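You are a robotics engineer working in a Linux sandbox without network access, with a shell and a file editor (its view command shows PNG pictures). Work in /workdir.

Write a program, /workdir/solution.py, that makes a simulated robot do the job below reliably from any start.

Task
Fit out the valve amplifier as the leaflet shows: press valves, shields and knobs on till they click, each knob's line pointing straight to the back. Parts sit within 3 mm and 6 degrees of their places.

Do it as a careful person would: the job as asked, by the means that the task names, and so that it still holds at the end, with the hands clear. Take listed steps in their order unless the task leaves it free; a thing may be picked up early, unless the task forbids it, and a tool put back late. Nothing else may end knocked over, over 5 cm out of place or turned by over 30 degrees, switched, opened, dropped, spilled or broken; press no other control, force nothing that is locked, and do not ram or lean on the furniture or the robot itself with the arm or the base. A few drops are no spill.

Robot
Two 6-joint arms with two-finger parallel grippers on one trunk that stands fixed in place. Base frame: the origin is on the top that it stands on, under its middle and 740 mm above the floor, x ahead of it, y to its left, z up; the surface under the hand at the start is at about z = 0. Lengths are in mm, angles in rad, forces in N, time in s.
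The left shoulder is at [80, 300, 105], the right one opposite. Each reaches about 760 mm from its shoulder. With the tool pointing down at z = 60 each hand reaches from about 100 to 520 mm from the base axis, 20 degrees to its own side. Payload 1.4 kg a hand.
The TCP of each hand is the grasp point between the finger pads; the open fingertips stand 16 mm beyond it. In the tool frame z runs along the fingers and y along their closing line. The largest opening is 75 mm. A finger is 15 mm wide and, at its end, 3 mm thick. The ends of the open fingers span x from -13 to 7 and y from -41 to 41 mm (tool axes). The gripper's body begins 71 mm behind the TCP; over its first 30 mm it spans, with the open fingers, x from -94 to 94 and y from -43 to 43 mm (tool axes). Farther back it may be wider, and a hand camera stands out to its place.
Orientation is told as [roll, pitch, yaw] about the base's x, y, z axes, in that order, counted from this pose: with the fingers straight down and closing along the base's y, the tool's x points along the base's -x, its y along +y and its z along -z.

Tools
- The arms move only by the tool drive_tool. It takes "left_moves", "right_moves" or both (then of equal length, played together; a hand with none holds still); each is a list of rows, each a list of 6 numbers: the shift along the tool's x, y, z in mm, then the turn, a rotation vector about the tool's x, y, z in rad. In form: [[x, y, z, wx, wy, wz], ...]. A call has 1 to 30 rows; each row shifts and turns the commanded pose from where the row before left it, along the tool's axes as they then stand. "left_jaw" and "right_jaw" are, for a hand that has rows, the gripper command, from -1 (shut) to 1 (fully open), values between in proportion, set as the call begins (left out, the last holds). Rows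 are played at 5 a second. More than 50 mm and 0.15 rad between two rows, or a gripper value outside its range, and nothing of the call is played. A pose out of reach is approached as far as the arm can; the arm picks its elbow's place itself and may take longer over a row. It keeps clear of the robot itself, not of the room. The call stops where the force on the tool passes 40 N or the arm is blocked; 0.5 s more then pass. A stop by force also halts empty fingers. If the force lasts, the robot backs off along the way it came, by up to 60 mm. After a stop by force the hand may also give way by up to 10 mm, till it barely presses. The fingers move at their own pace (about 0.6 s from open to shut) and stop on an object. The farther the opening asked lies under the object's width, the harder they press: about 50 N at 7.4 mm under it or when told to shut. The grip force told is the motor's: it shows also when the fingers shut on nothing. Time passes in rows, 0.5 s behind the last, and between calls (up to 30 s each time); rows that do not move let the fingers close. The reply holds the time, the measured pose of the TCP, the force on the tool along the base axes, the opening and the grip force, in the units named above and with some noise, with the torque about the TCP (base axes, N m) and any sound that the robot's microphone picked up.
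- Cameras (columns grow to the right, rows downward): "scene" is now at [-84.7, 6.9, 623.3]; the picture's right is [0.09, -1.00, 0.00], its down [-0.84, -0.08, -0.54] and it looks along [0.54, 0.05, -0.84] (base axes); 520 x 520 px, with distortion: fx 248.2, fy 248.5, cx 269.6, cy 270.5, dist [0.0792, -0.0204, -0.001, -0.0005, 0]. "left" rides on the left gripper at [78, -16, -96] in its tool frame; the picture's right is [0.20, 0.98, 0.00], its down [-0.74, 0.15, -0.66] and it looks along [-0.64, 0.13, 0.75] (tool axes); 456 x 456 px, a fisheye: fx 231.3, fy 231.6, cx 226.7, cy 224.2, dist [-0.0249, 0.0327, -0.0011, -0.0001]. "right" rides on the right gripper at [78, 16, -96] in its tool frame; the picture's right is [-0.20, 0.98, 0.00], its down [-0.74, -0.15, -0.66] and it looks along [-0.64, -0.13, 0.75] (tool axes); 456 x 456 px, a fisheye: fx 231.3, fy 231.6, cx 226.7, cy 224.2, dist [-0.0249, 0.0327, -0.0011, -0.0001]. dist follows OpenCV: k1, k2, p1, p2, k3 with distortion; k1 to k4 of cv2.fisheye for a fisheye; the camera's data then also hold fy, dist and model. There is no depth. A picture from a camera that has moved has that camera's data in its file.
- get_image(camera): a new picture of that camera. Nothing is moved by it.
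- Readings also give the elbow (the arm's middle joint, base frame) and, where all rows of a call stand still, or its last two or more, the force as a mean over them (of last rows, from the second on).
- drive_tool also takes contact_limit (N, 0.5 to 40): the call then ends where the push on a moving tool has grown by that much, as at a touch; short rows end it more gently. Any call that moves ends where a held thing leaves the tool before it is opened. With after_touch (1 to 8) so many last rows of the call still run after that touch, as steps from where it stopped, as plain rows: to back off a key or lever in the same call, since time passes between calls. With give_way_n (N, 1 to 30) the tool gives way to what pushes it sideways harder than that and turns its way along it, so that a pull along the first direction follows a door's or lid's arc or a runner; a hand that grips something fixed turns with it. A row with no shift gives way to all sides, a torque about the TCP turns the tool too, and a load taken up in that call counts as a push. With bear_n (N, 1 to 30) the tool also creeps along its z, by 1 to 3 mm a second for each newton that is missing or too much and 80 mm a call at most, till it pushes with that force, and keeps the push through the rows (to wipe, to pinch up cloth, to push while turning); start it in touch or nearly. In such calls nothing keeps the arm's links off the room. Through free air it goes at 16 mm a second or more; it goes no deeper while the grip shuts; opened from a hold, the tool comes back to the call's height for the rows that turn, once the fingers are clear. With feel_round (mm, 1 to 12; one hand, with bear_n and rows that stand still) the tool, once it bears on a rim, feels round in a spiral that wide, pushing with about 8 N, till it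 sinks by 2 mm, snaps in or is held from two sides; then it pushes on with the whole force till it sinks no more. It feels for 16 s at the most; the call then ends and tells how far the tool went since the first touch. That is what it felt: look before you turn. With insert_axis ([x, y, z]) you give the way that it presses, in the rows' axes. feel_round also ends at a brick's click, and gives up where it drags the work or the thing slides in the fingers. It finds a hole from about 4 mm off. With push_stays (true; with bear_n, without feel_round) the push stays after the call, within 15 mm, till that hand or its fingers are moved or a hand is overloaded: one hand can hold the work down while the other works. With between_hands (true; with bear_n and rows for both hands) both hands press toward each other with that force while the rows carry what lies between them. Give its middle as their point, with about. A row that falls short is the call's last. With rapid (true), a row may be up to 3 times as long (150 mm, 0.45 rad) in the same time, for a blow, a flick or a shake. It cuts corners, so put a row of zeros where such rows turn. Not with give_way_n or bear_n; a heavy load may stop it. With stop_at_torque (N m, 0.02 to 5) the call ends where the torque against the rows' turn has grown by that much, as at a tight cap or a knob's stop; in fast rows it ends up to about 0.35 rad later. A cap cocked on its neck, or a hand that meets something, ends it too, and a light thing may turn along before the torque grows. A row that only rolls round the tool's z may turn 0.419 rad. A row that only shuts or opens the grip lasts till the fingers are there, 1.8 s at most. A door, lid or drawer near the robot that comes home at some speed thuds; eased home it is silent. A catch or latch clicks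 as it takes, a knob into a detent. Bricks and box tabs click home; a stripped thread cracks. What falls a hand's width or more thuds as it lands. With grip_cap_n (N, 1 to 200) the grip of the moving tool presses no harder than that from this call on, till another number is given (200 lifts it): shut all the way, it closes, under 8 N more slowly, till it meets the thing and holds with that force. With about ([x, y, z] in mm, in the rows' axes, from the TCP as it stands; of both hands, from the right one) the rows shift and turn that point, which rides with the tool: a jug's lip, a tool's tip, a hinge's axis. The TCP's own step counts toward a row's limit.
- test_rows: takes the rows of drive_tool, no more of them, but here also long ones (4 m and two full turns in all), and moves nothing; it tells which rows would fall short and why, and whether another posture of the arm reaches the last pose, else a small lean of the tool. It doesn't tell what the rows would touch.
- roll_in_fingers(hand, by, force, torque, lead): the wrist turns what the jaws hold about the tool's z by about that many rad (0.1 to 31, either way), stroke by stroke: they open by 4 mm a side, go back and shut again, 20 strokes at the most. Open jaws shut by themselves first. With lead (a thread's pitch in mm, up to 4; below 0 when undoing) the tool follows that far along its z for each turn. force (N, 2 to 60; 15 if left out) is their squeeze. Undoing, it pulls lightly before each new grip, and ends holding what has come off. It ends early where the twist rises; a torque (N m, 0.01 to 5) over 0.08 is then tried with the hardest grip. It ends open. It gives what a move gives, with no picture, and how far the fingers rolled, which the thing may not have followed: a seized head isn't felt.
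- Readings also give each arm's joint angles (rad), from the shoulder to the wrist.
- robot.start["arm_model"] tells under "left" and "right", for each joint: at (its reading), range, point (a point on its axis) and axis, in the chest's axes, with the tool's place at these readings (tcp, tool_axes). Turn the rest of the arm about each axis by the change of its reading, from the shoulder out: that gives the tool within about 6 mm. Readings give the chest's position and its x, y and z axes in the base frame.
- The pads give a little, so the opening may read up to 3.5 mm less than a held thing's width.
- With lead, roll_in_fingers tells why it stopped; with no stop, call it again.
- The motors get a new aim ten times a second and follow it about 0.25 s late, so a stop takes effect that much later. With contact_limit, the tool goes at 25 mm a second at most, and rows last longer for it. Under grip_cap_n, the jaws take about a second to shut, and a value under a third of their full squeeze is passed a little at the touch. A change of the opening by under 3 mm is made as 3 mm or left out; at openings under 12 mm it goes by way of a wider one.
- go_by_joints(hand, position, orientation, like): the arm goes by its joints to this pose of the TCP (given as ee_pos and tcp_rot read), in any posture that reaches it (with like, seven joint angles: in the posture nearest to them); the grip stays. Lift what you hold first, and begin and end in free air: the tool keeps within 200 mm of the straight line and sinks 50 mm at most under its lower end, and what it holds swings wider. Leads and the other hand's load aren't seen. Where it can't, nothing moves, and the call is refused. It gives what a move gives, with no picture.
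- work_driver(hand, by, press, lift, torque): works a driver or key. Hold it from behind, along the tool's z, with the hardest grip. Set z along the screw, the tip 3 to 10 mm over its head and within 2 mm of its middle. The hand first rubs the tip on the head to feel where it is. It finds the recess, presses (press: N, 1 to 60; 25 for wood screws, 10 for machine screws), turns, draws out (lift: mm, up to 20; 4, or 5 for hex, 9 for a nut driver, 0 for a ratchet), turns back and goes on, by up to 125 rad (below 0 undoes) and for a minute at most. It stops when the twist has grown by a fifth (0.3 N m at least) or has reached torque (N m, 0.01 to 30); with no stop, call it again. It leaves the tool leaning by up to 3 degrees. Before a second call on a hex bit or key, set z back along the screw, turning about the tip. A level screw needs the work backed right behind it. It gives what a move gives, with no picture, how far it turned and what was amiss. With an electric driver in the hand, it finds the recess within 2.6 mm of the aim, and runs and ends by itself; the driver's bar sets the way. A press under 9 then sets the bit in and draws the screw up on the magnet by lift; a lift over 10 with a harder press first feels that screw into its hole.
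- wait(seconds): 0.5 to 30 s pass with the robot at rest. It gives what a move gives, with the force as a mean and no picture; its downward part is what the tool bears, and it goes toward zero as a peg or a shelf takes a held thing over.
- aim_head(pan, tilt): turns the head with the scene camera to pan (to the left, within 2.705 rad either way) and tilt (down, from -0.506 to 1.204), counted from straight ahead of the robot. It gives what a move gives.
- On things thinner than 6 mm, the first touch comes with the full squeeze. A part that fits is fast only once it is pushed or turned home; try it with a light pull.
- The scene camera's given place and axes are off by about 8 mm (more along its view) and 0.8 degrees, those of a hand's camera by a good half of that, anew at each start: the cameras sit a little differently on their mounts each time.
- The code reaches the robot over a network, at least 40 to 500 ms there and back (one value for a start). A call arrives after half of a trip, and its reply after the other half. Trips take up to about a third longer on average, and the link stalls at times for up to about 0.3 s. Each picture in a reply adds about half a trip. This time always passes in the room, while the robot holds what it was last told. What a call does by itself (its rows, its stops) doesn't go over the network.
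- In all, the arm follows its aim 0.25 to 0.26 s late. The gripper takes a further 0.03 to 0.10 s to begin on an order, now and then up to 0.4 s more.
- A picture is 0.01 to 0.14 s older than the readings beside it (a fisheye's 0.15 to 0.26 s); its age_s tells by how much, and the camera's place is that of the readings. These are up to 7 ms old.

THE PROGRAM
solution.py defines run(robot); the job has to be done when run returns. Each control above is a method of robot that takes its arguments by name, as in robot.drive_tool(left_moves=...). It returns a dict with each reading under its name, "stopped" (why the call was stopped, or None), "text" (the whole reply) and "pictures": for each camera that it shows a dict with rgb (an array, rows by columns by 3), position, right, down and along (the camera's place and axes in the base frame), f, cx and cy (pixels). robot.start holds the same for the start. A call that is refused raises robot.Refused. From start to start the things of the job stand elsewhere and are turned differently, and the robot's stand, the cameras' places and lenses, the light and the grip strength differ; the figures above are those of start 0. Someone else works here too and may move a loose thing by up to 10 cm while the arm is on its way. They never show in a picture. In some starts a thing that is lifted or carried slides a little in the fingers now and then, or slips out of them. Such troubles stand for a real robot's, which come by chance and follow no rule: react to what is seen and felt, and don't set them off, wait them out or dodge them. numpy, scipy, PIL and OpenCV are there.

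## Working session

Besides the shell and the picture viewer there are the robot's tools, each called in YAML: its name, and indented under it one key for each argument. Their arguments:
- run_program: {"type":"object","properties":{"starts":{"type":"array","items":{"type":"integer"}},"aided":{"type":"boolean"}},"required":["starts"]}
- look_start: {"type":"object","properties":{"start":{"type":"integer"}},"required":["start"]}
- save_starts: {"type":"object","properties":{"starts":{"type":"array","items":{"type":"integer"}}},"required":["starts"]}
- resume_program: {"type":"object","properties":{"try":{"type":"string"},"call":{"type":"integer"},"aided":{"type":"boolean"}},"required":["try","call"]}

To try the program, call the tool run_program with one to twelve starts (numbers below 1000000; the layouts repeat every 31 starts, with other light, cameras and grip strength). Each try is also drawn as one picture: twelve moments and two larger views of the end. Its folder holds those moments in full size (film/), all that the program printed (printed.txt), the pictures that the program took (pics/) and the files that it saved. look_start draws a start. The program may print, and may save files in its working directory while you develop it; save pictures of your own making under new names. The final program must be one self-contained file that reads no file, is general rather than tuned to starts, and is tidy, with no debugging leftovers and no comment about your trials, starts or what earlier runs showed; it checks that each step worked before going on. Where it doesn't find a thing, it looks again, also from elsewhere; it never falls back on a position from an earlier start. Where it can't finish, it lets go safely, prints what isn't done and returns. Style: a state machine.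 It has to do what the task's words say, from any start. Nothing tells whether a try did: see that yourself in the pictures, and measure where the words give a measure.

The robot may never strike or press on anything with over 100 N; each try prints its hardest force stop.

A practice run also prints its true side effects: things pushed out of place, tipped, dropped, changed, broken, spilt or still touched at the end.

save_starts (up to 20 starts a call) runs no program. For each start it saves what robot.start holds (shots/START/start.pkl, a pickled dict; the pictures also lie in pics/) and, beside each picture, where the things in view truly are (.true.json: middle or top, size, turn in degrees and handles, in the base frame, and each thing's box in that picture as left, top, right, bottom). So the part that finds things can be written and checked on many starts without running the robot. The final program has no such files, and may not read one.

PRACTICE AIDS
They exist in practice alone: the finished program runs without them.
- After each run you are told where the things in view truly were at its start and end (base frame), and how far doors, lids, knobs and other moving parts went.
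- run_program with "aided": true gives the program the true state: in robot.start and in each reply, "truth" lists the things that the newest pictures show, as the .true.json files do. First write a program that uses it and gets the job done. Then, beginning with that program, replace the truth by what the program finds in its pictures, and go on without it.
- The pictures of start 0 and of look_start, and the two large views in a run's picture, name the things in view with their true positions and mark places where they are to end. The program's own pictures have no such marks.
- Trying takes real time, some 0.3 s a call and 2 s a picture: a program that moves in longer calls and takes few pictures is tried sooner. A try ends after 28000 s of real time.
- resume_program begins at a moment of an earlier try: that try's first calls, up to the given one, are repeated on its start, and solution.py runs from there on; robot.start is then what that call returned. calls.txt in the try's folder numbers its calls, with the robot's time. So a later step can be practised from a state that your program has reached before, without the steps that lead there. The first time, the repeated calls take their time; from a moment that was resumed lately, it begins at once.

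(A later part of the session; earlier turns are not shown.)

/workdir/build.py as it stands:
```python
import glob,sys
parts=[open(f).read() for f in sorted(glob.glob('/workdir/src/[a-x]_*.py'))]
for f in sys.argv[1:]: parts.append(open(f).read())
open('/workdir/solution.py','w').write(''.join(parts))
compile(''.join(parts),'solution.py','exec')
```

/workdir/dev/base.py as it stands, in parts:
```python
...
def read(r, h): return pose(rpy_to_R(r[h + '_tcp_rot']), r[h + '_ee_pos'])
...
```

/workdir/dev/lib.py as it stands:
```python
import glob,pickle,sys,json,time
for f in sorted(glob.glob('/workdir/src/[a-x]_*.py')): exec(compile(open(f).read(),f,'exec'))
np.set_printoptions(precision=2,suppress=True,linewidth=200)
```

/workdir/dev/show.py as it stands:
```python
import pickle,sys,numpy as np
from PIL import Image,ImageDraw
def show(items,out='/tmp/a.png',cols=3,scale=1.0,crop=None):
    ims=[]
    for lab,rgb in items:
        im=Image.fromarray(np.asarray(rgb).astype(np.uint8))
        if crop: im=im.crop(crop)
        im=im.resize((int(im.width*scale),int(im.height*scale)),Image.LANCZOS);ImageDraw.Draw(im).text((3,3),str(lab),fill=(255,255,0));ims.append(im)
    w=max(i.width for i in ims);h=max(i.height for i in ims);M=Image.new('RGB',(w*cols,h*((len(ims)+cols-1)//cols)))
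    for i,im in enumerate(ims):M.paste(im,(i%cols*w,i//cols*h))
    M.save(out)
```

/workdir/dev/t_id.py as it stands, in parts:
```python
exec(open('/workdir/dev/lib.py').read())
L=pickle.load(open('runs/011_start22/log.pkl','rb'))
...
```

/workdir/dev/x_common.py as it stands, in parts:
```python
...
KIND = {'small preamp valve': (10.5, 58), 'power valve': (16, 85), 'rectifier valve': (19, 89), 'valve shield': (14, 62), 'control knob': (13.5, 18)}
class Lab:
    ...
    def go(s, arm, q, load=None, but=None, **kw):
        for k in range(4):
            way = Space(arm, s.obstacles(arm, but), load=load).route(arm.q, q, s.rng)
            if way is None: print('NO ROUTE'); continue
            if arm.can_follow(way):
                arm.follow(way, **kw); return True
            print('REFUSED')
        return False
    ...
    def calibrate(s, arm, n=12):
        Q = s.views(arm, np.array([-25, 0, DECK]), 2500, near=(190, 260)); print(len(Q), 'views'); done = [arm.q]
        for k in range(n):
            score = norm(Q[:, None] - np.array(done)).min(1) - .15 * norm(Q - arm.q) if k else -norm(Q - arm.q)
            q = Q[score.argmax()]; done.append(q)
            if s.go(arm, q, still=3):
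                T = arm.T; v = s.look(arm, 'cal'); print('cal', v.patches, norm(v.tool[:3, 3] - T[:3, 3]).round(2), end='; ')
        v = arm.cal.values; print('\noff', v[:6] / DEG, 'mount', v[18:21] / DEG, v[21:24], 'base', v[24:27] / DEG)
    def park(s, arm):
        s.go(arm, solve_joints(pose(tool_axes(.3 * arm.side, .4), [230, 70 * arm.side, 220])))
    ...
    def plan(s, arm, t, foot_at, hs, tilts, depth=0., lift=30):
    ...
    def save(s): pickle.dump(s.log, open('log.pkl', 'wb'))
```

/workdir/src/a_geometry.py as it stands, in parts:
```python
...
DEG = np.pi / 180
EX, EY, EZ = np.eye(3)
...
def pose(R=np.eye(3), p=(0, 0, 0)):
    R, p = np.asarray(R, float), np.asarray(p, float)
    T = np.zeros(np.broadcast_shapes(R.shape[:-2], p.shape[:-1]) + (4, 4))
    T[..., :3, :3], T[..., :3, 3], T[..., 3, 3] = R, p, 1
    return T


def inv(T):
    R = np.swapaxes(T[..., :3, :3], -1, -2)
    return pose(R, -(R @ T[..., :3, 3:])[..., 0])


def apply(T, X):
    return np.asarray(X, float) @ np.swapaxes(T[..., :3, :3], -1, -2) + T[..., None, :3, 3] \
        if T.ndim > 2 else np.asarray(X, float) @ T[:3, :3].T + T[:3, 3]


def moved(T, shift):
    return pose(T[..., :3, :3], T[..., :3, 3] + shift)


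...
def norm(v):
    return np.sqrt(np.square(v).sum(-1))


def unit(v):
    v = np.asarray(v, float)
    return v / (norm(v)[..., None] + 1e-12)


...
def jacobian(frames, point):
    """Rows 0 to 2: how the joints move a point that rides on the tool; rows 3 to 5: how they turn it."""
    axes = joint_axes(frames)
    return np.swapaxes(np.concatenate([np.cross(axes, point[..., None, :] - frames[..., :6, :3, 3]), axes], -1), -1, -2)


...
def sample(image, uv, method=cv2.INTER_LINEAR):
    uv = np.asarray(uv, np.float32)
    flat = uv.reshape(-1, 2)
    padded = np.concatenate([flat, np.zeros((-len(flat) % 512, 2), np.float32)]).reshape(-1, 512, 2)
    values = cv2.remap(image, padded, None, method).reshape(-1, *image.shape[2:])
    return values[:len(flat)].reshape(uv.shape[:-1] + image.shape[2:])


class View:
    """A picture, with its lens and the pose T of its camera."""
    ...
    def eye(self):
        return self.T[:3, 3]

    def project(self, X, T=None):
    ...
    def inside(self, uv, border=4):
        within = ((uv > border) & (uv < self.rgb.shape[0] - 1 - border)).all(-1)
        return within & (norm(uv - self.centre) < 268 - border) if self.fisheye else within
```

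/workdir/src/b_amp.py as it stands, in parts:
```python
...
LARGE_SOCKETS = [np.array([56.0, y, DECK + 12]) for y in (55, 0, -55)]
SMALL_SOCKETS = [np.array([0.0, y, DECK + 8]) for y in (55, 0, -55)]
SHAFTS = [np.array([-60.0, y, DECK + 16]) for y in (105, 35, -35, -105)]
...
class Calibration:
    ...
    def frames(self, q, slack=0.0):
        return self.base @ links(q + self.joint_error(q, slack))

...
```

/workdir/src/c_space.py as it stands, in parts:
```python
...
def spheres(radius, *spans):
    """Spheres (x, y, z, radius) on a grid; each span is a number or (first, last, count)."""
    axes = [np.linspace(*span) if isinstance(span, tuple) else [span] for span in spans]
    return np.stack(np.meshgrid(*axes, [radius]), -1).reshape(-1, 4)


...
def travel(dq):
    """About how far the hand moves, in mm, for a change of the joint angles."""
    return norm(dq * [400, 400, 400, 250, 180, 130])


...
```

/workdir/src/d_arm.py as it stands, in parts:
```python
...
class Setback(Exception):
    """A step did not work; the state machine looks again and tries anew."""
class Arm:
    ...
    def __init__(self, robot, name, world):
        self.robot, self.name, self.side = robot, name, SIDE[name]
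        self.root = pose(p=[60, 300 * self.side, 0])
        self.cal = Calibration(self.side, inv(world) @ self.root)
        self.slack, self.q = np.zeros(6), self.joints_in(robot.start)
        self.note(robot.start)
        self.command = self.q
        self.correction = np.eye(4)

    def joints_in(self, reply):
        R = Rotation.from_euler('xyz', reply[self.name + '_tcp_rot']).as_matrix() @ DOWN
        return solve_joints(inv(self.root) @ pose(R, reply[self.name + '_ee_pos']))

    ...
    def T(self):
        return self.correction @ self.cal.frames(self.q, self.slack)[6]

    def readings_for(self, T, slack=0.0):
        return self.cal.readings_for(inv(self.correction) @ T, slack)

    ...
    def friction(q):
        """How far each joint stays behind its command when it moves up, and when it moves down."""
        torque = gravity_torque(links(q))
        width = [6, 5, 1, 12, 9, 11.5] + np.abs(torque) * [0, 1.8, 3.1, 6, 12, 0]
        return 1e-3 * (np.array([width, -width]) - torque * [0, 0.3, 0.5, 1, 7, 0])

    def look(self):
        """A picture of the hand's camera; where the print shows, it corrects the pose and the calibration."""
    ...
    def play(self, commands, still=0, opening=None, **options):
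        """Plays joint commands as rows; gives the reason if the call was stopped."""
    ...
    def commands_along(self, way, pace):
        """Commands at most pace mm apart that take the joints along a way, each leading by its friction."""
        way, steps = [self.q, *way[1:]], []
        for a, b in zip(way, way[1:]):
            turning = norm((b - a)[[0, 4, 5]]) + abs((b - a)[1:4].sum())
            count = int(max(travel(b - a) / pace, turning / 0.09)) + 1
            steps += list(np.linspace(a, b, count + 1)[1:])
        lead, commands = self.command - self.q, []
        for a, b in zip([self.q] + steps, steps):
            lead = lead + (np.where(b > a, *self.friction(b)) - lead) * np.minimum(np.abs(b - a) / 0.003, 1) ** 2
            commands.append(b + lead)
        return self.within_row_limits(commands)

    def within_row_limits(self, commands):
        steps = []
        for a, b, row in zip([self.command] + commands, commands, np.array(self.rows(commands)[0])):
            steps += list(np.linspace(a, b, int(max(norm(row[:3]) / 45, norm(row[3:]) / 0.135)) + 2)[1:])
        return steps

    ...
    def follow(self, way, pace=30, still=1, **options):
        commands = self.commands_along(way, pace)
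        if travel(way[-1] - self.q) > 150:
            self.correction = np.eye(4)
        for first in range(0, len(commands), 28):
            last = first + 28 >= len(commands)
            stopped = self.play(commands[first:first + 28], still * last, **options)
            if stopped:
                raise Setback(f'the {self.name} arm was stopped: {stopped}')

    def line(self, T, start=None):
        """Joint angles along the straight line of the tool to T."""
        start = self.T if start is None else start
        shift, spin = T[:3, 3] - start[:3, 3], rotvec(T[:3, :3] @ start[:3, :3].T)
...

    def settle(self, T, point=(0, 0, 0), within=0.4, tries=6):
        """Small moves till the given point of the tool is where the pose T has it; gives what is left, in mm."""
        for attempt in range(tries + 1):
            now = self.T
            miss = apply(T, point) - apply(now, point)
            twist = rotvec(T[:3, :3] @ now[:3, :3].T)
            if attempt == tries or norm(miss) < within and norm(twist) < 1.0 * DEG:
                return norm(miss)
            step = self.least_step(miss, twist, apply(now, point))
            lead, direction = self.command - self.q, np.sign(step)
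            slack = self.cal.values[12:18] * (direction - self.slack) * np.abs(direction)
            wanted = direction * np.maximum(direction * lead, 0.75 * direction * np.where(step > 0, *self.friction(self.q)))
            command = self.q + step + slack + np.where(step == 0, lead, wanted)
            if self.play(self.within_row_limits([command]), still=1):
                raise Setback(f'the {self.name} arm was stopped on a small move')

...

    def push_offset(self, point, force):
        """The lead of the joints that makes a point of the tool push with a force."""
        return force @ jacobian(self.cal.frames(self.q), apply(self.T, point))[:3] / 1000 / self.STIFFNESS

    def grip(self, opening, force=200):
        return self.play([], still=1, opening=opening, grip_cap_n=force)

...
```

View /tmp/a.png

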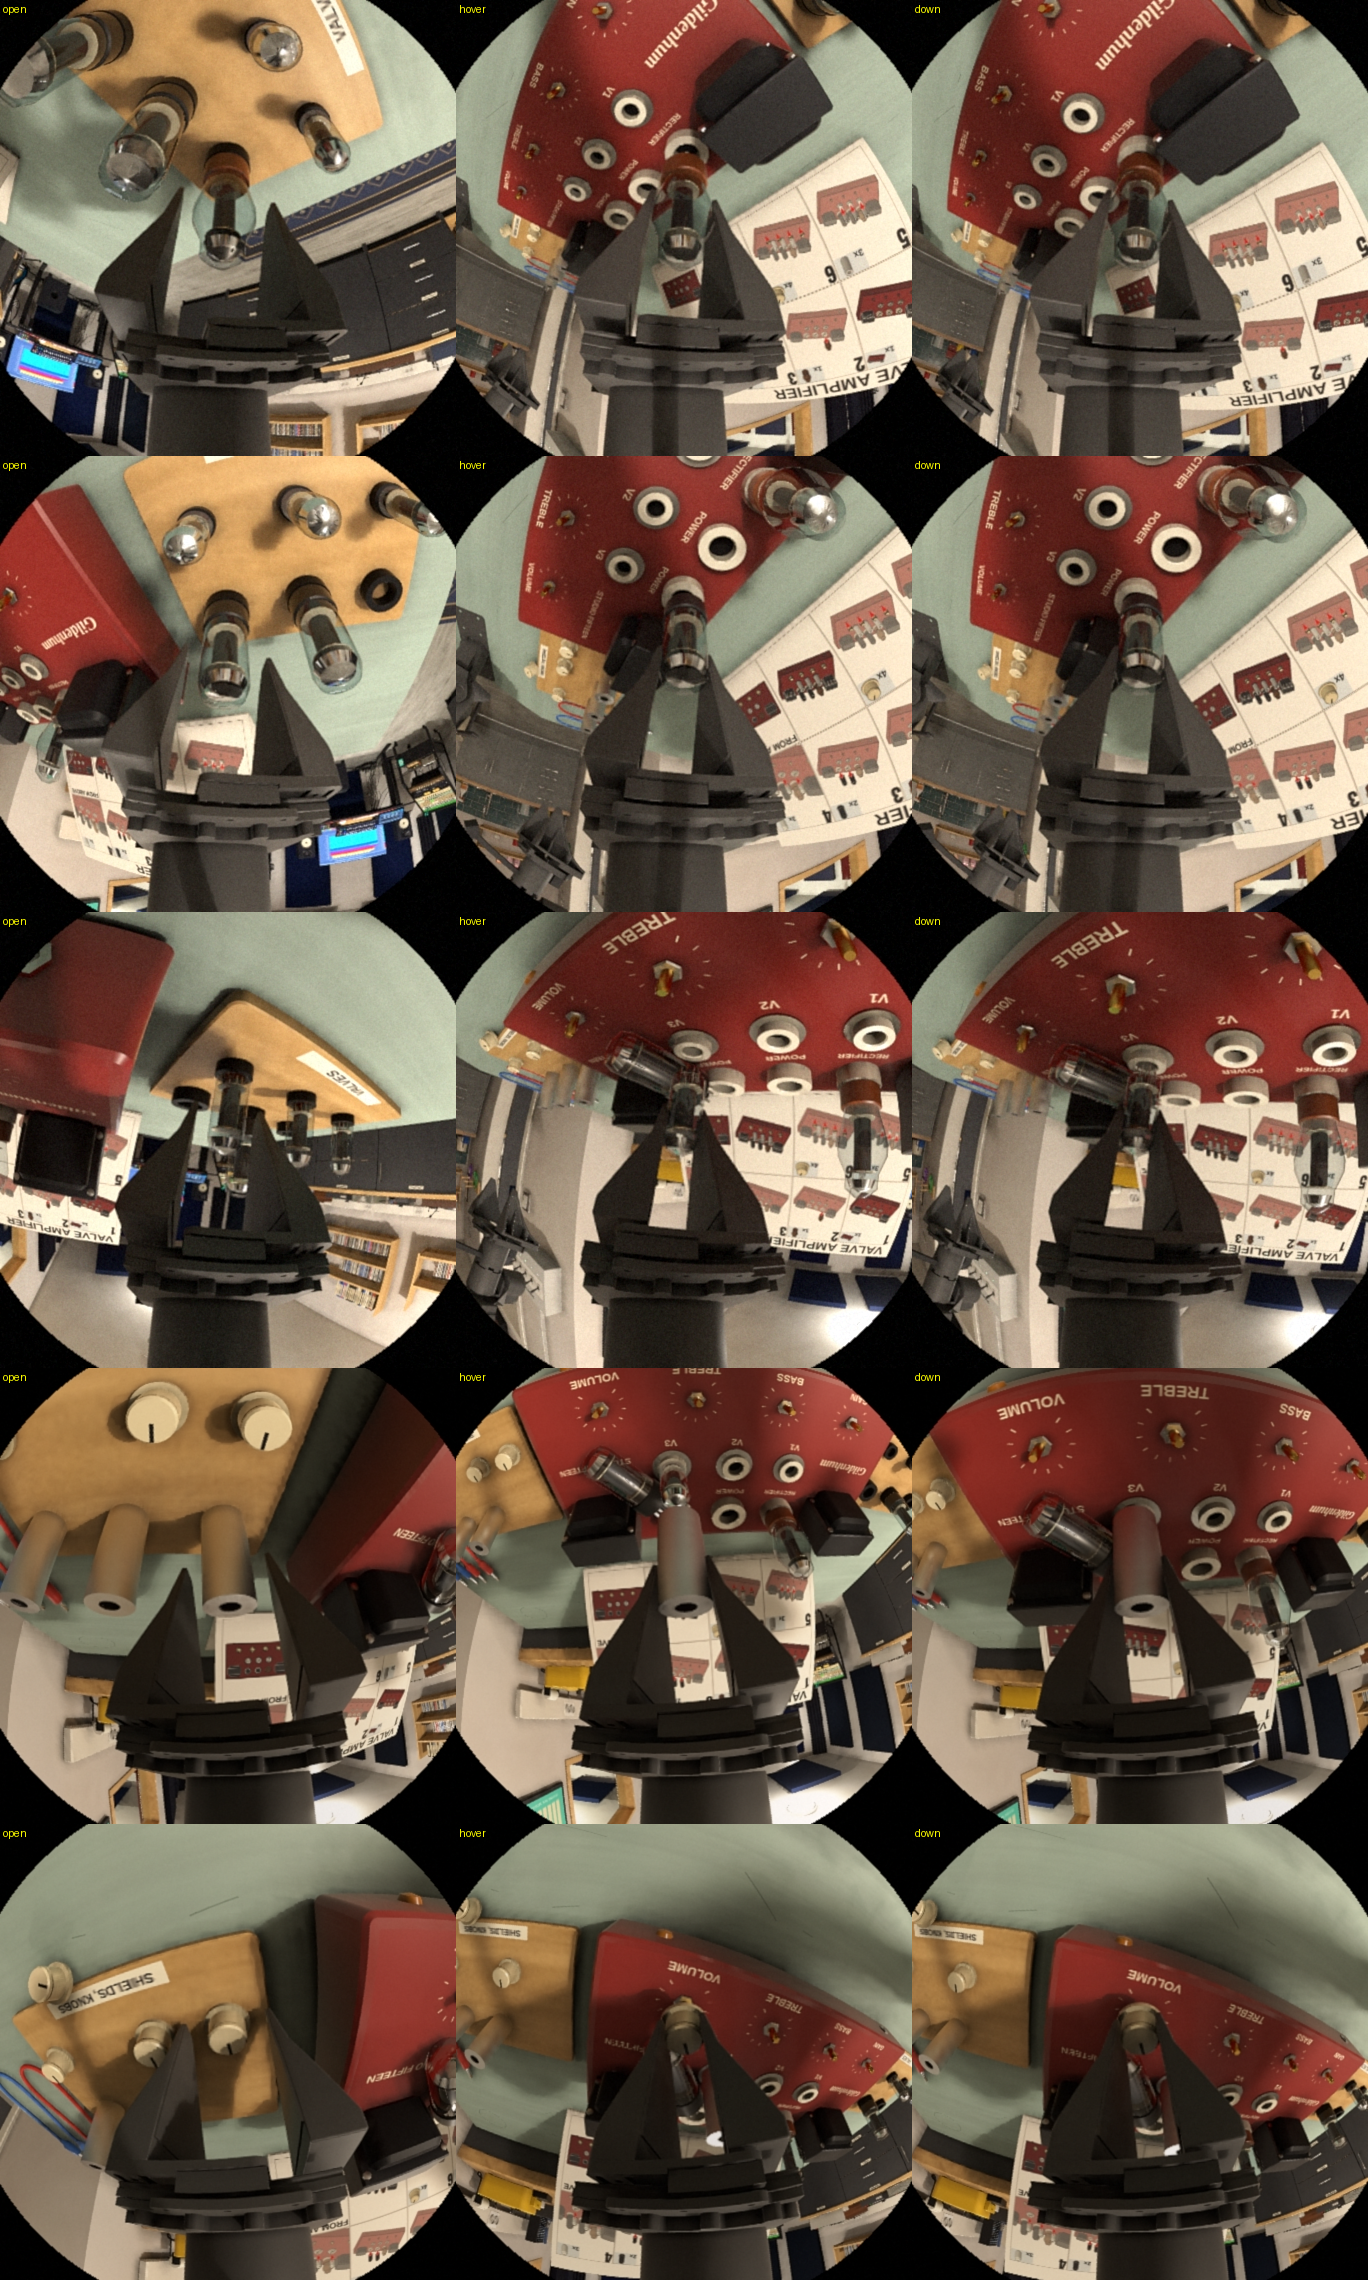

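```bash
cd /workdir && python3 - <<'E'
s=open('src/d_arm.py').read()
a=s.index("    def settle(self"); b=s.index("    def push_offset")
new='''    def lead_to_move(self, direction):
        """The lead at which joints move in a direction; for direction 0, the middle of their friction."""
        up, down = self.friction(self.q)
        return self.bias + (up + down) / 2 + direction * (up - down) / 2

    def learn_bias(self, step):
        """Joints that have just moved through free air show how far the command has crept."""
        miss = self.command - self.q - self.lead_to_move(np.sign(step))
        self.bias = self.bias + 0.35 * miss.clip(-0.02, 0.02) * (np.abs(step) > 0.006)

    def slope(self, point):
        return jacobian(self.cal.frames(self.q), apply(self.T, point))[:3]

    def wrist_step(self, point, goal):
        """Turns of the shoulder and the wrist that bring a point of the tool to the goal, and the wrist's share in mm."""
        slope, step = self.slope(point), np.zeros(6)
        step[[1, 3, 4]] = np.linalg.solve(slope[:, [1, 3, 4]], goal - apply(self.T, point))
        return step, (step * norm(slope.T))[3:5]

    def aim(self, point, goal, within=0.4, tries=10):
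        """Turns the wrist till the shoulder alone would lower the point onto the goal; gives the miss that is left."""
        extra = np.zeros(6)
        for attempt in range(tries + 1):
            step, miss = self.wrist_step(point, goal)
            if np.abs(miss).max() < within or attempt == tries:
                self.tries = attempt
                return norm(miss)
            step[1], step[3:5] = 0, step[3:5] * (np.abs(miss) > 0.8 * within)
            before, direction = self.q, np.sign(step)
            self.step_to(self.q + step + self.lead_to_move(direction) + extra * (direction * extra > 0))
            short = step - (self.q - before)
            extra = np.where(direction * short > 0, extra * (direction * extra > 0) + short, 0)
            self.learn_bias(self.q - before)

    def step_to(self, command, rows=1):
        stopped = self.play(self.within_row_limits(list(np.linspace(self.command, command, rows + 1)[1:])), still=1)
        if stopped:
            raise Setback(f'the {self.name} arm was stopped: {stopped}')

    def sink(self, point, height):
        """Takes a point of the tool to a height by the shoulder alone; all other joints rest in their friction."""
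        step = np.eye(6)[1] * (height - apply(self.T, point)[2]) / self.slope(point)[2, 1]
        self.step_to(self.q + self.lead_to_move(np.sign(step)))
        self.step_to(self.command + step, int(abs(height - apply(self.T, point)[2]) / 2.5) + 1)

'''
s=s[:a]+new+s[b:]
s=s.replace("self.slack, self.q = np.zeros(6), self.joints_in(robot.start)","self.slack, self.bias, self.q = np.zeros(6), np.zeros(6), self.joints_in(robot.start)")
s=s.replace("lead = lead + (np.where(b > a, *self.friction(b)) - lead)","lead = lead + (self.bias + np.where(b > a, *self.friction(b)) - lead)")
s=s.replace("""                raise Setback(f'the {self.name} arm was stopped: {stopped}')

    def line""","""                raise Setback(f'the {self.name} arm was stopped: {stopped}')
        if len(commands) > 2:
            self.learn_bias(commands[-1] - commands[-2] if travel(way[-1] - way[-2]) > 20 else np.zeros(6))

    def line""")
open('src/d_arm.py','w').write(s)
E
cat > dev/x3.py <<'E'
def transfer(L, arm, t, seat, mouth, hs, lift, grip=45, depth=0., offs=((2,0),(-2,0),(0,2),(0,-2),(3.5,0),(0,-3.5))):
    r, l = KIND[t['name']]
    h, phi, G, P = L.plan(arm, t, seat, hs, (0, 10, 20, 30, 40), depth, lift)
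    pre = G @ pose(p=[0, 0, -(l - h) - 25])
    assert L.go(arm, arm.readings_for(pre), opening=2 * r + 16, still=3); L.look(arm, 'pre')
    arm.follow(arm.line(G), pace=12); e0 = arm.T[:3, 3] - G[:3, 3]
    m = arm.aim([0, 0, 0], G[:3, 3], .7); print('grasp err', e0, arm.T[:3, 3] - G[:3, 3], arm.tries)
    L.look(arm, 'open'); T0 = arm.T; arm.grip(0, grip); print('grip moved', (inv(T0) @ arm.T)[:3, 3], arm.opening); L.look(arm, 'gripped')
    tr = lambda near: min([x for x in L.last['truth'] if x['name'] == t['name']], key=lambda x: norm(x['centre'] - L.amp - near))
    foot = inv(arm.T) @ pose(p=t['c'] - l / 2 * EZ); print('foot', foot[:3, 3], tr(t['c'])['centre'] - L.amp - t['c'], tr(t['c'])['tilt']); foot[1, 3] = 0; f = foot[:3, 3]
    P = pose(P[:3, :3] @ G[:3, :3].T @ arm.T[:3, :3]); P = moved(P, seat - apply(P, f))
    arm.follow(arm.line(moved(arm.T, 30 * EZ)), pace=8)
    load = np.column_stack([apply(foot, spheres(r, 0, 0, (.6 * r, l - .6 * r, 5))[:, :3]), [r] * 5])
    hover = moved(P, lift * EZ)
    L.go(arm, arm.readings_for(moved(hover, 15 * EZ)), load=load, but=t); L.things = [o for o in L.things if o is not t]
    arm.follow(arm.line(hover), pace=8, still=3); L.look(arm, 'hover0')
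    def state(tag):
        c = apply(arm.T @ foot, l / 2 * EZ); x = tr(c)
        print(tag, 'foot', (apply(arm.T, f) - seat).round(1), 'tilt', (np.arccos((arm.T @ foot)[2, 2]) / DEG).round(1), 'true-est', (x['centre'] - L.amp - c).round(1), x['tilt'], 'F', arm.force, [k for k in arm.reply['text'].split('\n') if 'heard' in k])
    state('hover')
    if lift > 40:
        arm.aim(f, apply(hover, f) * [0, 0, 1] + seat * [1, 1, 0] - 6 * EZ); arm.follow(arm.line(moved(P, 14 * EZ)), pace=5, still=3); L.look(arm, 'over'); state('over')
    for o in [*offs, (0, 0)]:
        goal = np.array([seat[0] + o[0], seat[1] + o[1], mouth])
        arm.sink(f, mouth + 5); n = 0
        for k in range(2):
            m = arm.aim(f, goal); n += arm.tries; arm.play([], still=2); L.look(arm, 'hover')
        print(o, 'tries', n, 'miss', arm.wrist_step(f, goal)[1], 'z', (apply(arm.T, f)[2] - mouth).round(1), end=' ')
        arm.sink(f, mouth - 7); arm.play([], still=2); L.look(arm, 'down'); state('down')
    for F in (5, 8, 12, 16, 20, 24, 28, 32, 35):
        target = arm.readings_for(moved(P, (apply(arm.T, f)[2] - seat[2]) * EZ), arm.slack)
        st = arm.play(arm.within_row_limits(list(np.linspace(arm.command, target + arm.lead_to_move(0) + arm.push_offset(f, -F * EZ), 3)[1:])), still=2); L.look(arm, 'pushing'); state(f'push {F}')
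        if st or 'snap' in arm.reply['text']: break
    arm.step_to(arm.q + arm.lead_to_move(0), 4); L.look(arm, 'pressed'); state('relaxed'); print(tr(seat + l / 2 * EZ), arm.bias * 1e3)
    arm.grip(2 * r + 16)
    arm.follow(arm.line(arm.T @ pose(p=[0, 0, -(l - h) - 25])), pace=12); L.look(arm, 'after')
    L.things.append(dict(t, c=seat + l / 2 * EZ))

def run(robot):
    L = Lab(robot); A, B = L.arms['left'], L.arms['right']
    try:
        L.park(A); L.park(B)
        for a in (A, B): L.calibrate(a); L.park(a); L.look(a, 'cal')
        of = lambda n: sorted([t for t in L.things if n in t['name'] and t['tilt'] == 0 and abs(t['c'][1]) > 180], key=lambda t: abs(t['c'][1]))
        transfer(L, A, of('rectifier')[0], LARGE_SOCKETS[0] - 11.5 * EZ, 67, (60, 68), 22)
        transfer(L, A, of('power')[0], LARGE_SOCKETS[2] - 11.5 * EZ, 67, (60, 68), 22)
        transfer(L, A, of('preamp')[0], SMALL_SOCKETS[2] - 8 * EZ, 63, (40, 44), 18)
        L.park(A)
        transfer(L, B, of('shield')[0], SMALL_SOCKETS[2] - 7 * EZ, 63, (48, 52), 66, offs=())
        transfer(L, B, of('knob')[0], SHAFTS[3] - 12 * EZ, 71, (12,), 20, depth=9)
    except Exception:
        import traceback; print(traceback.format_exc())
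    L.save(); print('\n' * 60)
E
python3 build.py dev/x_common.py dev/x3.py
```

```text
(no output)
```

run_program:
  starts: [22]
  aided: true

```text
start 22: the program ran to its end; ended at 982 s after 752 calls; force stops 0; side effects: none; picture: runs/017_start22/film.png
truly, at the start (base frame, mm): small preamp valve middle [261.0, 403.0, 39.0], turned -93.0 degrees; small preamp valve middle [258.0, 341.0, 39.0], turned -93.0 degrees; small preamp valve middle [255.0, 279.0, 39.0], turned -93.0 degrees; valve shield middle [327.0, -183.0, 40.0], turned -90.0 degrees; valve shield middle [327.0, -245.0, 40.0], turned -90.0 degrees; valve shield middle [327.0, -307.0, 40.0], turned -90.0 degrees; power valve middle [328.0, 338.0, 53.0], turned -93.0 degrees; power valve middle [325.0, 276.0, 53.0], turned -93.0 degrees; rectifier valve middle [331.0, 400.0, 55.0], turned -93.0 degrees; control knob middle [255.0, -176.0, 18.0], turned -90.0 degrees; control knob middle [255.0, -222.0, 18.0], turned -90.0 degrees; control knob middle [195.0, -273.0, 14.0], turned -31.0 degrees; control knob middle [255.0, -314.0, 18.0], turned -90.0 degrees; red patch plug middle [444.0, -365.0, 7.0], turned -90.0 degrees; valve board middle [286.0, 340.0, 11.0], turned -93.0 degrees; red patch plug middle [444.0, -405.0, 7.0], turned -90.0 degrees
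truly, at the end (base frame, mm): small preamp valve middle [261.0, 403.0, 39.0], turned -93.0 degrees; small preamp valve middle [258.0, 341.0, 39.0], turned -93.0 degrees; small preamp valve middle [284.0, -5.0, 85.0], turned -155.0 degrees; valve shield middle [285.0, -5.0, 87.0], turned -95.0 degrees; valve shield middle [327.0, -245.0, 40.0], turned -90.0 degrees; valve shield middle [327.0, -307.0, 40.0], turned -90.0 degrees; power valve middle [328.0, 338.0, 53.0], turned -93.0 degrees; power valve middle [341.0, -5.0, 98.0], turned -133.0 degrees; rectifier valve middle [347.0, 105.0, 105.0], turned 171.0 degrees; control knob middle [225.0, -55.0, 66.0], turned -60.0 degrees; control knob middle [255.0, -222.0, 18.0], turned -90.0 degrees; control knob middle [195.0, -273.0, 14.0], turned -31.0 degrees; control knob middle [255.0, -314.0, 18.0], turned -90.0 degrees; valve amplifier chassis middle [285.0, 50.0, 56.0], turned -90.0 degrees; valve board middle [286.0, 340.0, 11.0], turned -93.0 degrees; knob board middle [285.0, -245.0, 5.0], turned -90.0 degrees
sh 20 foot [-0.4 -0.2  5.6] tilt 0.5 true-est [-0.7  0.   0.4] 0 F [-0.15  0.29 19.28] []
push 24 foot [-1.9 -2.1  3.4] tilt 0.9 true-est [0.6 1.7 2.6] 1 F [ 0.1   1.35 22.61] []
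push 28 foot [-5.  -3.6 -7.5] tilt 2.2 true-est [3.1 2.8 7.6] 1 F [ 0.32  0.83 23.92] ['heard: snap']
relaxed foot [-2.7 -0.9 -5.7] tilt 1.4 true-est [1.1 0.5 5.7] 1 F [-0.3 -0.1  1.1] []
{'name': 'valve shield', 'centre': [284.0, -5.0, 87.0], 'size': [28.0, 28.0, 62.0], 'yaw': -95.0, 'tilt': 1, 'foot_top_z': [56.0, 118.0]} [-0.41  0.27 -3.09 -3.75  0.03 -1.03]
PLAN control knob (np.float64(2.974032517453033), 12, 0)
grasp err [0.84 0.37 0.31] [0.37 0.13 0.31] 1
grip moved [ 0.07 -0.03 -0.01] 20.0
foot [-2.64 -0.09 21.32] [0. 1. 0.] 0
hover foot [ 0.9  0.9 19.3] tilt 0.3 true-est [0.1 0.1 0.7] 0 F [0.88 0.12 2.37] []
(2, 0) tries 2 miss [-0.1   0.01] z 3.5 down foot [ 1.9 -0.2 10.5] tilt 1.6 true-est [ 0.  -0.   0.5] 2 F [-2.97 -3.55  2.61] []
(-2, 0) tries 5 miss [0.33 0.06] z 4.5 down foot [-1.8  0.1 10.6] tilt 2.4 true-est [-0.5 -0.4  0.4] 2 F [-3.07 -3.84  3.1 ] []
(0, 2) tries 3 miss [ 0.43 -0.05] z 3.2 down foot [ 0.1  2.2 10.4] tilt 2.1 true-est [-0.4 -0.5  0.6] 2 F [-3.35 -3.74  2.78] []
(0, -2) tries 3 miss [0.5  0.13] z 4.0 down foot [ 0.3 -1.8 10.6] tilt 3.0 true-est [-0.6  0.4  0.4] 3 F [-3.3  -3.76  3.18] []
(3.5, 0) tries 4 miss [-0.18  0.2 ] z 4.2 down foot [ 3.6 -0.3 10.4] tilt 2.6 true-est [ 0.3 -0.1  0.6] 2 F [-2.96 -3.92  3.25] []
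(0, -3.5) tries 3 miss [ 0.12 -0.08] z 5.7 down foot [-0.  -3.4 10.8] tilt 4.0 true-est [-0.3 -0.1  0.2] 4 F [-3.48 -3.66  3.38] []
(0, 0) tries 10 miss [0.1  0.02] z 4.8 down foot [-0.1 -0.3  6.2] tilt 4.5 true-est [-0.3 -0.2  0.8] 4 F [-1.91 -2.15  0.1 ] []
push 5 foot [ 0.2  0.2 -1.2] tilt 1.7 true-est [-0.4 -0.4  1.2] 2 F [3.4  4.39 2.39] []
push 8 foot [ 0.4  0.4 -1.6] tilt 1.0 true-est [-0.5 -0.5  0.6] 1 F [2.36 3.43 8.11] []
push 12 foot [ 0.5  0.4 -1.8] tilt 0.6 true-est [-0.6 -0.5  0.8] 1 F [ 2.39  2.68 12.44] []
push 16 foot [ 0.5  0.5 -2. ] tilt 0.5 true-est [-0.6 -0.5  1. ] 1 F [ 2.15  2.37 15.5 ] []
push 20 foot [ 0.3  0.2 -2.8] tilt 0.5 true-est [-0.4 -0.3  0.8] 0 F [ 1.9   1.78 19.13] ['heard: snap']
relaxed foot [ 0.2  0.1 -2.6] tilt 0.6 true-est [-0.3 -0.2  0.6] 0 F [-1.3 -1.2 -0.8] []
{'name': 'control knob', 'centre': [225.0, -55.0, 66.0], 'size': [27.0, 27.0, 18.0], 'yaw': -60.0, 'tilt': 0, 'foot_top_z': [57.0, 75.0]} [-0.2   0.73 -4.05 -0.78 -0.7  -2.31]
```

```bash
cd /workdir && head -78 runs/017_start22/printed.txt | cut -c1-170
```

```text
315 views
cal 23 20.21; cal 23 7.88; cal 0 0.0; cal 22 7.79; cal 24 2.69; cal 23 1.18; cal 22 0.41; cal 24 1.1; cal 18 0.73; cal 21 0.82; cal 20 0.58; cal 26 0.79; 
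off [ 0.2   0.96  0.55  3.28 -0.51  0.71] mount [0.04 0.21 0.31] [-0.24  1.72 -6.73] base [ 0.3  -1.7   2.81]
236 views
cal 25 16.23; cal 24 4.7; cal 24 3.23; cal 19 0.39; cal 20 0.36; cal 21 0.48; cal 19 0.22; cal 19 0.7; cal 16 0.14; cal 22 0.26; cal 28 0.28; cal 21 0.31; 
off [ 0.18 -0.26 -0.2  -2.33  1.47  2.02] mount [-0.33  0.17  0.46] [-0.22  0.23  6.11] base [-0.02 -0.38  2.47]
PLAN rectifier valve (np.float64(9.20344642889891), 60, 10)
grasp err [-0.52  0.2   1.02] [-0.52  0.2   1.02] 0
grip moved [-0.23  0.04  0.49] 34.8
foot [ 7.52 -0.63 59.65] [-1.  0.  0.] 1
hover foot [-0.4  1.2 19.5] tilt 0.5 true-est [ 0.3  0.2 -0.5] 1 F [ 4.54 -3.94  2.47] []
(2, 0) tries 4 miss [ 0.23 -0.02] z 6.5 down foot [ 1.3 -0.3  8.8] tilt 1.6 true-est [-0.2  0.1  0.2] 3 F [-4.44  2.73  1.  ] []
(-2, 0) tries 3 miss [ 0.3  -0.18] z 5.7 down foot [-1.7 -0.2 10.5] tilt 1.9 true-est [ 0.4 -0.2 -0.5] 4 F [-3.43  2.3   1.67] []
(0, 2) tries 8 miss [-0.01  0.17] z 3.5 down foot [-0.1  1.8 10.5] tilt 2.0 true-est [ 0.   0.3 -0.5] 4 F [-4.13  3.16  1.86] []
(0, -2) tries 7 miss [0.54 0.11] z 2.3 down foot [ 0.3 -2.5 10.7] tilt 1.8 true-est [-0.6 -0.  -0.7] 4 F [-2.33  1.36  3.13] []
(3.5, 0) tries 3 miss [-0.25  0.13] z 3.1 down foot [ 2.4 -0.3  8.7] tilt 2.1 true-est [-0.6  0.5 -0.6] 5 F [-4.92  3.51  0.39] []
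(0, -3.5) tries 5 miss [ 0.01 -0.18] z 5.0 down foot [ 0.  -3.5 10.8] tilt 2.2 true-est [-0.6  0.   0.2] 5 F [-2.16  2.24  3.11] []
(0, 0) tries 12 miss [0.34 0.18] z 2.0 down foot [ 0.1 -0.4 10. ] tilt 2.8 true-est [-0.8  0.7  0.1] 5 F [-4.2   3.62  1.08] []
push 5 foot [ 0.1 -0.4 10.3] tilt 0.6 true-est [-0.5  0.8 -0.3] 4 F [ 3.62 -2.53  8.  ] []
push 8 foot [ 0.2 -0.5 10.1] tilt 0.5 true-est [-0.5  0.7 -0.1] 3 F [ 3.09 -1.81  9.11] []
push 12 foot [ 0.3 -0.4 10. ] tilt 0.1 true-est [-0.4  0.5  0. ] 3 F [ 3.26 -1.99 12.56] []
push 16 foot [ 0.4 -0.6  9.7] tilt 0.1 true-est [-0.5  0.6  0.3] 3 F [ 1.49  0.05 13.26] []
push 20 foot [ 2.  -0.2  8.5] tilt 0.3 true-est [-0.9  0.3  1.5] 5 F [ 1.44 -0.21 17.04] []
push 24 foot [4.5 0.1 6.8] tilt 0.7 true-est [-0.9  0.2  2.2] 7 F [ 1.36  0.25 19.66] []
push 28 foot [4.4 0.4 4. ] tilt 0.7 true-est [ 0.1 -0.1  5. ] 9 F [ 1.87  0.15 24.25] []
push 32 foot [ 6.9 -0.7 -2.7] tilt 0.9 true-est [1.7 1.  5.7] 11 F [ 2.38 -0.14 26.91] []
push 35 foot [ 6.6 -0.4 -6.9] tilt 0.8 true-est [1.  0.8 9.9] 10 F [ 2.68 -0.99 31.97] []
relaxed foot [10.4 -0.1  1.6] tilt 2.2 true-est [-1.7  0.2  1.4] 10 F [0.9 0.3 4.4] []
{'name': 'rectifier valve', 'centre': [348.0, 105.0, 103.0], 'size': [38.0, 38.0, 89.0], 'yaw': 171.0, 'tilt': 10, 'foot_top_z': [56.0, 151.0]} [-0.29 -1.98  1.94  1.64 -
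PLAN power valve (np.float64(9.196652659277358), 68, 10)
grasp err [-1.14 -0.58 -0.27] [ 0.52 -0.28 -0.09] 1
grip moved [-0.58  0.82 -0.19] 27.3
foot [10.65 -1.29 67.1 ] [1. 0. 0.] 0
hover foot [-0.3  1.4 18.6] tilt 0.7 true-est [ 0.3  0.1 -0.6] 1 F [ 6.   -5.96  2.97] []
(2, 0) tries 13 miss [ 0.11 -0.11] z 5.8 down foot [-0.1  0.5  8.9] tilt 1.4 true-est [-0.4 -0.6  0.1] 1 F [-0.32  0.65  2.61] []
(-2, 0) tries 11 miss [-0.24 -0.4 ] z -1.7 down foot [-0.3  0.5  8.6] tilt 1.0 true-est [-0.1  0.1  0.4] 0 F [-4.35  5.11 -1.02] []
(0, 2) tries 2 miss [-0.06 -0.23] z 5.1 down foot [-0.5  1.4  8.7] tilt 1.1 true-est [ 0.2 -0.7  0.3] 0 F [-5.42  5.57 -1.32] []
(0, -2) tries 9 miss [-0.31  0.29] z 1.4 down foot [-0.5 -1.8 10.2] tilt 0.2 true-est [ 0.4 -0.3 -0.2] 2 F [-2.7   2.47  1.92] []
(3.5, 0) tries 8 miss [0.05 0.05] z 5.5 down foot [ 4.6 -1.7 10.2] tilt 1.0 true-est [ 0.1 -0.3  0.8] 2 F [-3.5   3.61  0.86] []
(0, -3.5) tries 13 miss [ 2.1  -1.53] z -0.6 down foot [ 2.4 -4.3 10.3] tilt 1.1 true-est [ 0.1 -0.4 -0.3] 3 F [-1.3   1.55  3.35] []
(0, 0) tries 3 miss [-0.43 -0.1 ] z 1.5 down foot [-0.6  1.   8.9] tilt 0.3 true-est [-0.2  0.1  0.1] 1 F [-5.24  6.31 -2.08] []
push 5 foot [-0.6  0.9  8.7] tilt 0.2 true-est [-0.3  0.2  0.3] 1 F [-3.29  3.52  0.14] []
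push 8 foot [-0.6  0.8  7.8] tilt 0.1 true-est [-0.3 -0.7  0.2] 1 F [-3.6   3.95  1.4 ] []
push 12 foot [-0.6  0.8  6.2] tilt 0.2 true-est [ 0.6 -0.6  0.8] 1 F [0.16 0.   8.63] []
push 16 foot [-0.7  0.6  3.7] tilt 0.5 true-est [ 0.5 -0.3  1.3] 1 F [ 0.31 -0.05 12.26] []
push 20 foot [-1.   0.1  1.4] tilt 0.5 true-est [0.8 0.1 2.6] 1 F [ 1.99 -2.12 19.2 ] []
push 24 foot [-1.9  0.1 -3.9] tilt 0.6 true-est [1.6 0.1 3.9] 1 F [ 1.68 -1.37 21.55] ['heard: snap']
relaxed foot [-0.5  0.4 -0.7] tilt 0.3 true-est [ 0.6 -0.2  0.7] 1 F [-0.8  1.4 -0.9] []
{'name': 'power valve', 'centre': [341.0, -5.0, 98.0], 'size': [32.0, 32.0, 85.0], 'yaw': -133.0, 'tilt': 1, 'foot_top_z': [55.0, 140.0]} [ 0.95 -5.27 -0.65  1.6  -1.66  
PLAN small preamp valve (np.float64(6.944219705398538), 44, 40)
grasp err [-0.24 -0.52  1.32] [0.69 0.25 1.41] 2
grip moved [ 0.56  0.21 -0.02] 19.5
foot [26.29 -0.08 34.25] [0. 0. 0.] 0
hover foot [ 1.7  1.2 18.2] tilt 0.5 true-est [ 0.6 -0.1  1.8] 1 F [-0.44 -1.35  1.96] []
(2, 0) tries 10 miss [0.17 0.35] z 5.0 down foot [ 1.5 -0.2  5.3] tilt 1.5 true-est [ 0.2 -0.1  1.7] 1 F [-3.66  5.31  2.09] []
(-2, 0) tries 20 miss [-0.66 -0.99] z 0.5 down foot [-0.7  0.1  5.4] tilt 1.7 true-est [0.1 0.5 1.7] 1 F [-3.53  3.97  1.56] []
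(0, 2) tries 6 miss [-0.54 -0.21] z 0.9 down foot [0.3 2.2 5.6] tilt 1.9 true-est [ 0.2 -0.4  0.5] 1 F [-2.1   2.65  2.29] []
(0, -2) tries 11 miss [0.19 0.32] z 2.1 down foot [ 0.2 -2.9  5.6] tilt 1.5 true-est [0.2 0.2 1.4] 1 F [-1.9   2.6   1.62] []
(3.5, 0) tries 5 miss [ 0.07 -0.39] z 3.9 down foot [ 4.7 -1.2  5.6] tilt 1.1 true-est [ 0.2 -0.3  1.4] 1 F [-2.04  3.3   1.78] []
(0, -3.5) tries 7 miss [0.16 0.15] z 1.6 down foot [ 0.7 -4.6  5.7] tilt 1.4 true-est [ 0.6 -0.2  1.4] 1 F [-2.67  3.24  1.89] []
(0, 0) tries 11 miss [-0.06 -0.22] z -0.7 down foot [-0.6  0.1  6.7] tilt 1.7 true-est [0.8 0.4 1.3] 1 F [-4.27  3.78  2.98] []
push 5 foot [-0.8  0.2  4.3] tilt 1.2 true-est [ 0.3 -0.   1.7] 0 F [ 1.66 -2.34  7.45] []
push 8 foot [-0.9  0.2  3.8] tilt 0.9 true-est [0.5 0.  1.2] 0 F [ 1.23 -2.07  9.44] []
push 12 foot [-2.8  0.1  0.7] tilt 1.0 true-est [2.4 0.2 3.3] 0 F [ 1.58 -1.9  12.23] []
push 16 foot [-4.3  0.7 -4. ] tilt 1.4 true-est [ 3.7 -0.3  4. ] 0 F [ 0.55 -0.1  14.3 ] ['heard: snap']
relaxed foot [-1.1 -1.3 -1.3] tilt 0.5 true-est [1.  1.4 1.3] 0 F [0.1 0.4 1.6] []
{'name': 'small preamp valve', 'centre': [285.0, -5.0, 84.0], 'size': [21.0, 21.0, 58.0], 'yaw': -155.0, 'tilt': 0, 'foot_top_z': [55.0, 113.0]} [ 4.15  1.22  2.47  1.05 
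PLAN valve shield (np.float64(3.205792628125079), 52, 20)
grasp err [ 0.   -0.99 -0.03] [-0.1  -0.28 -0.11] 1
grip moved [-0.04  0.05  0.01] 26.5
foot [14.37 -0.08 48.89] [0. 0. 0.] 0
hover foot [-0.1  1.1 66. ] tilt 0.1 true-est [ 0.1 -0.1 -0. ] 1 F [3.99 5.59 3.76] []
over foot [ 0.8  1.7 15.4] tilt 0.4 true-est [-0.6  0.5 -0.4] 1 F [3.13 4.66 2.44] []
(0, 0) tries 6 miss [-0.32 -0.24] z 5.9 down foot [-0.4 -0.2  6.1] tilt 1.4 true-est [-0.1 -0.4 -0.1] 1 F [-4.14 -5.48  1.44] []
push 5 foot [-0.4 -0.2  6. ] tilt 1.0 true-est [ 0.  -0.3  0. ] 1 F [1.78 4.05 7.71] []
push 8 foot [-0.3 -0.2  5.9] tilt 0.7 true-est [-0.9 -0.1  0.1] 1 F [1.9  3.65 9.31] []
push 12 foot [-0.3 -0.2  5.8] tilt 0.4 true-est [-0.8  0.   0.2] 0 F [ 1.69  2.91 12.78] []
push 16 foot [-0.3 -0.2  5.7] tilt 0.4 true-est [-0.8  0.   0.3] 0 F [ 0.12  1.1  16.51] []
```

```bash
cd /workdir && cat > /tmp/v.py <<'E'
exec(open('dev/lib.py').read())
sys.path.insert(0,'dev')
from show import show
KIND = {'small preamp valve': (10.5, 58), 'power valve': (16, 85), 'rectifier valve': (19, 89), 'valve shield': (14, 62), 'control knob': (13.5, 18)}
L=[e for e in pickle.load(open('runs/017_start22/log.pkl','rb')) if 'pic' in e]
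amp=np.array([285,50,0]);items=[]
for name,(r,l) in KIND.items():
    best=[]
    for e in L:
        v=View(e['pic'],e['T'])
        for t in e['truth']:
            if t['name']==name and t['tilt']<2 and 'box' in t:
                c=np.array(t['centre'])-amp;d=v.eye-c;uv=v.project(c)
                if v.inside(uv,30) and (uv[1]<200 or abs(uv[0]-228)>90): best.append((abs(unit(d)[2])+norm(d)/400,len(best),v,c))
    _,_,v,c=min(best);d=v.eye-c;x=unit(np.cross(EZ,d));print(name,norm(d),np.arcsin(unit(d)[2])/DEG)
    u,w=np.meshgrid(np.arange(-28,28,.2),np.arange(l+12,-14,-.2))
    im=sample(v.rgb,v.project(c+u[...,None]*x+(w[...,None]-l/2)*EZ),cv2.INTER_CUBIC);im=(255*(im/255)**.7).astype(np.uint8)
    for h in range(0,l+1,10):
        y=int((l+12-h)*5);im[y,:25]=(255,255,0);cv2.putText(im,str(h),(0,y-2),0,.35,(255,255,0))
    for k in range(-20,21,5): im[-12:,int((k+28)*5)]=(255,255,0)
    items.append((name,im))
show(items,'/tmp/a.png',cols=5)
E
python3 /tmp/v.py
```

```text
Traceback (most recent call last):
  File "/tmp/v.py", line 15, in <module>
    _,_,v,c=min(best);d=v.eye-c;x=unit(np.cross(EZ,d));print(name,norm(d),np.arcsin(unit(d)[2])/DEG)
            ~~~^^^^^^
ValueError: min() iterable argument is empty
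```

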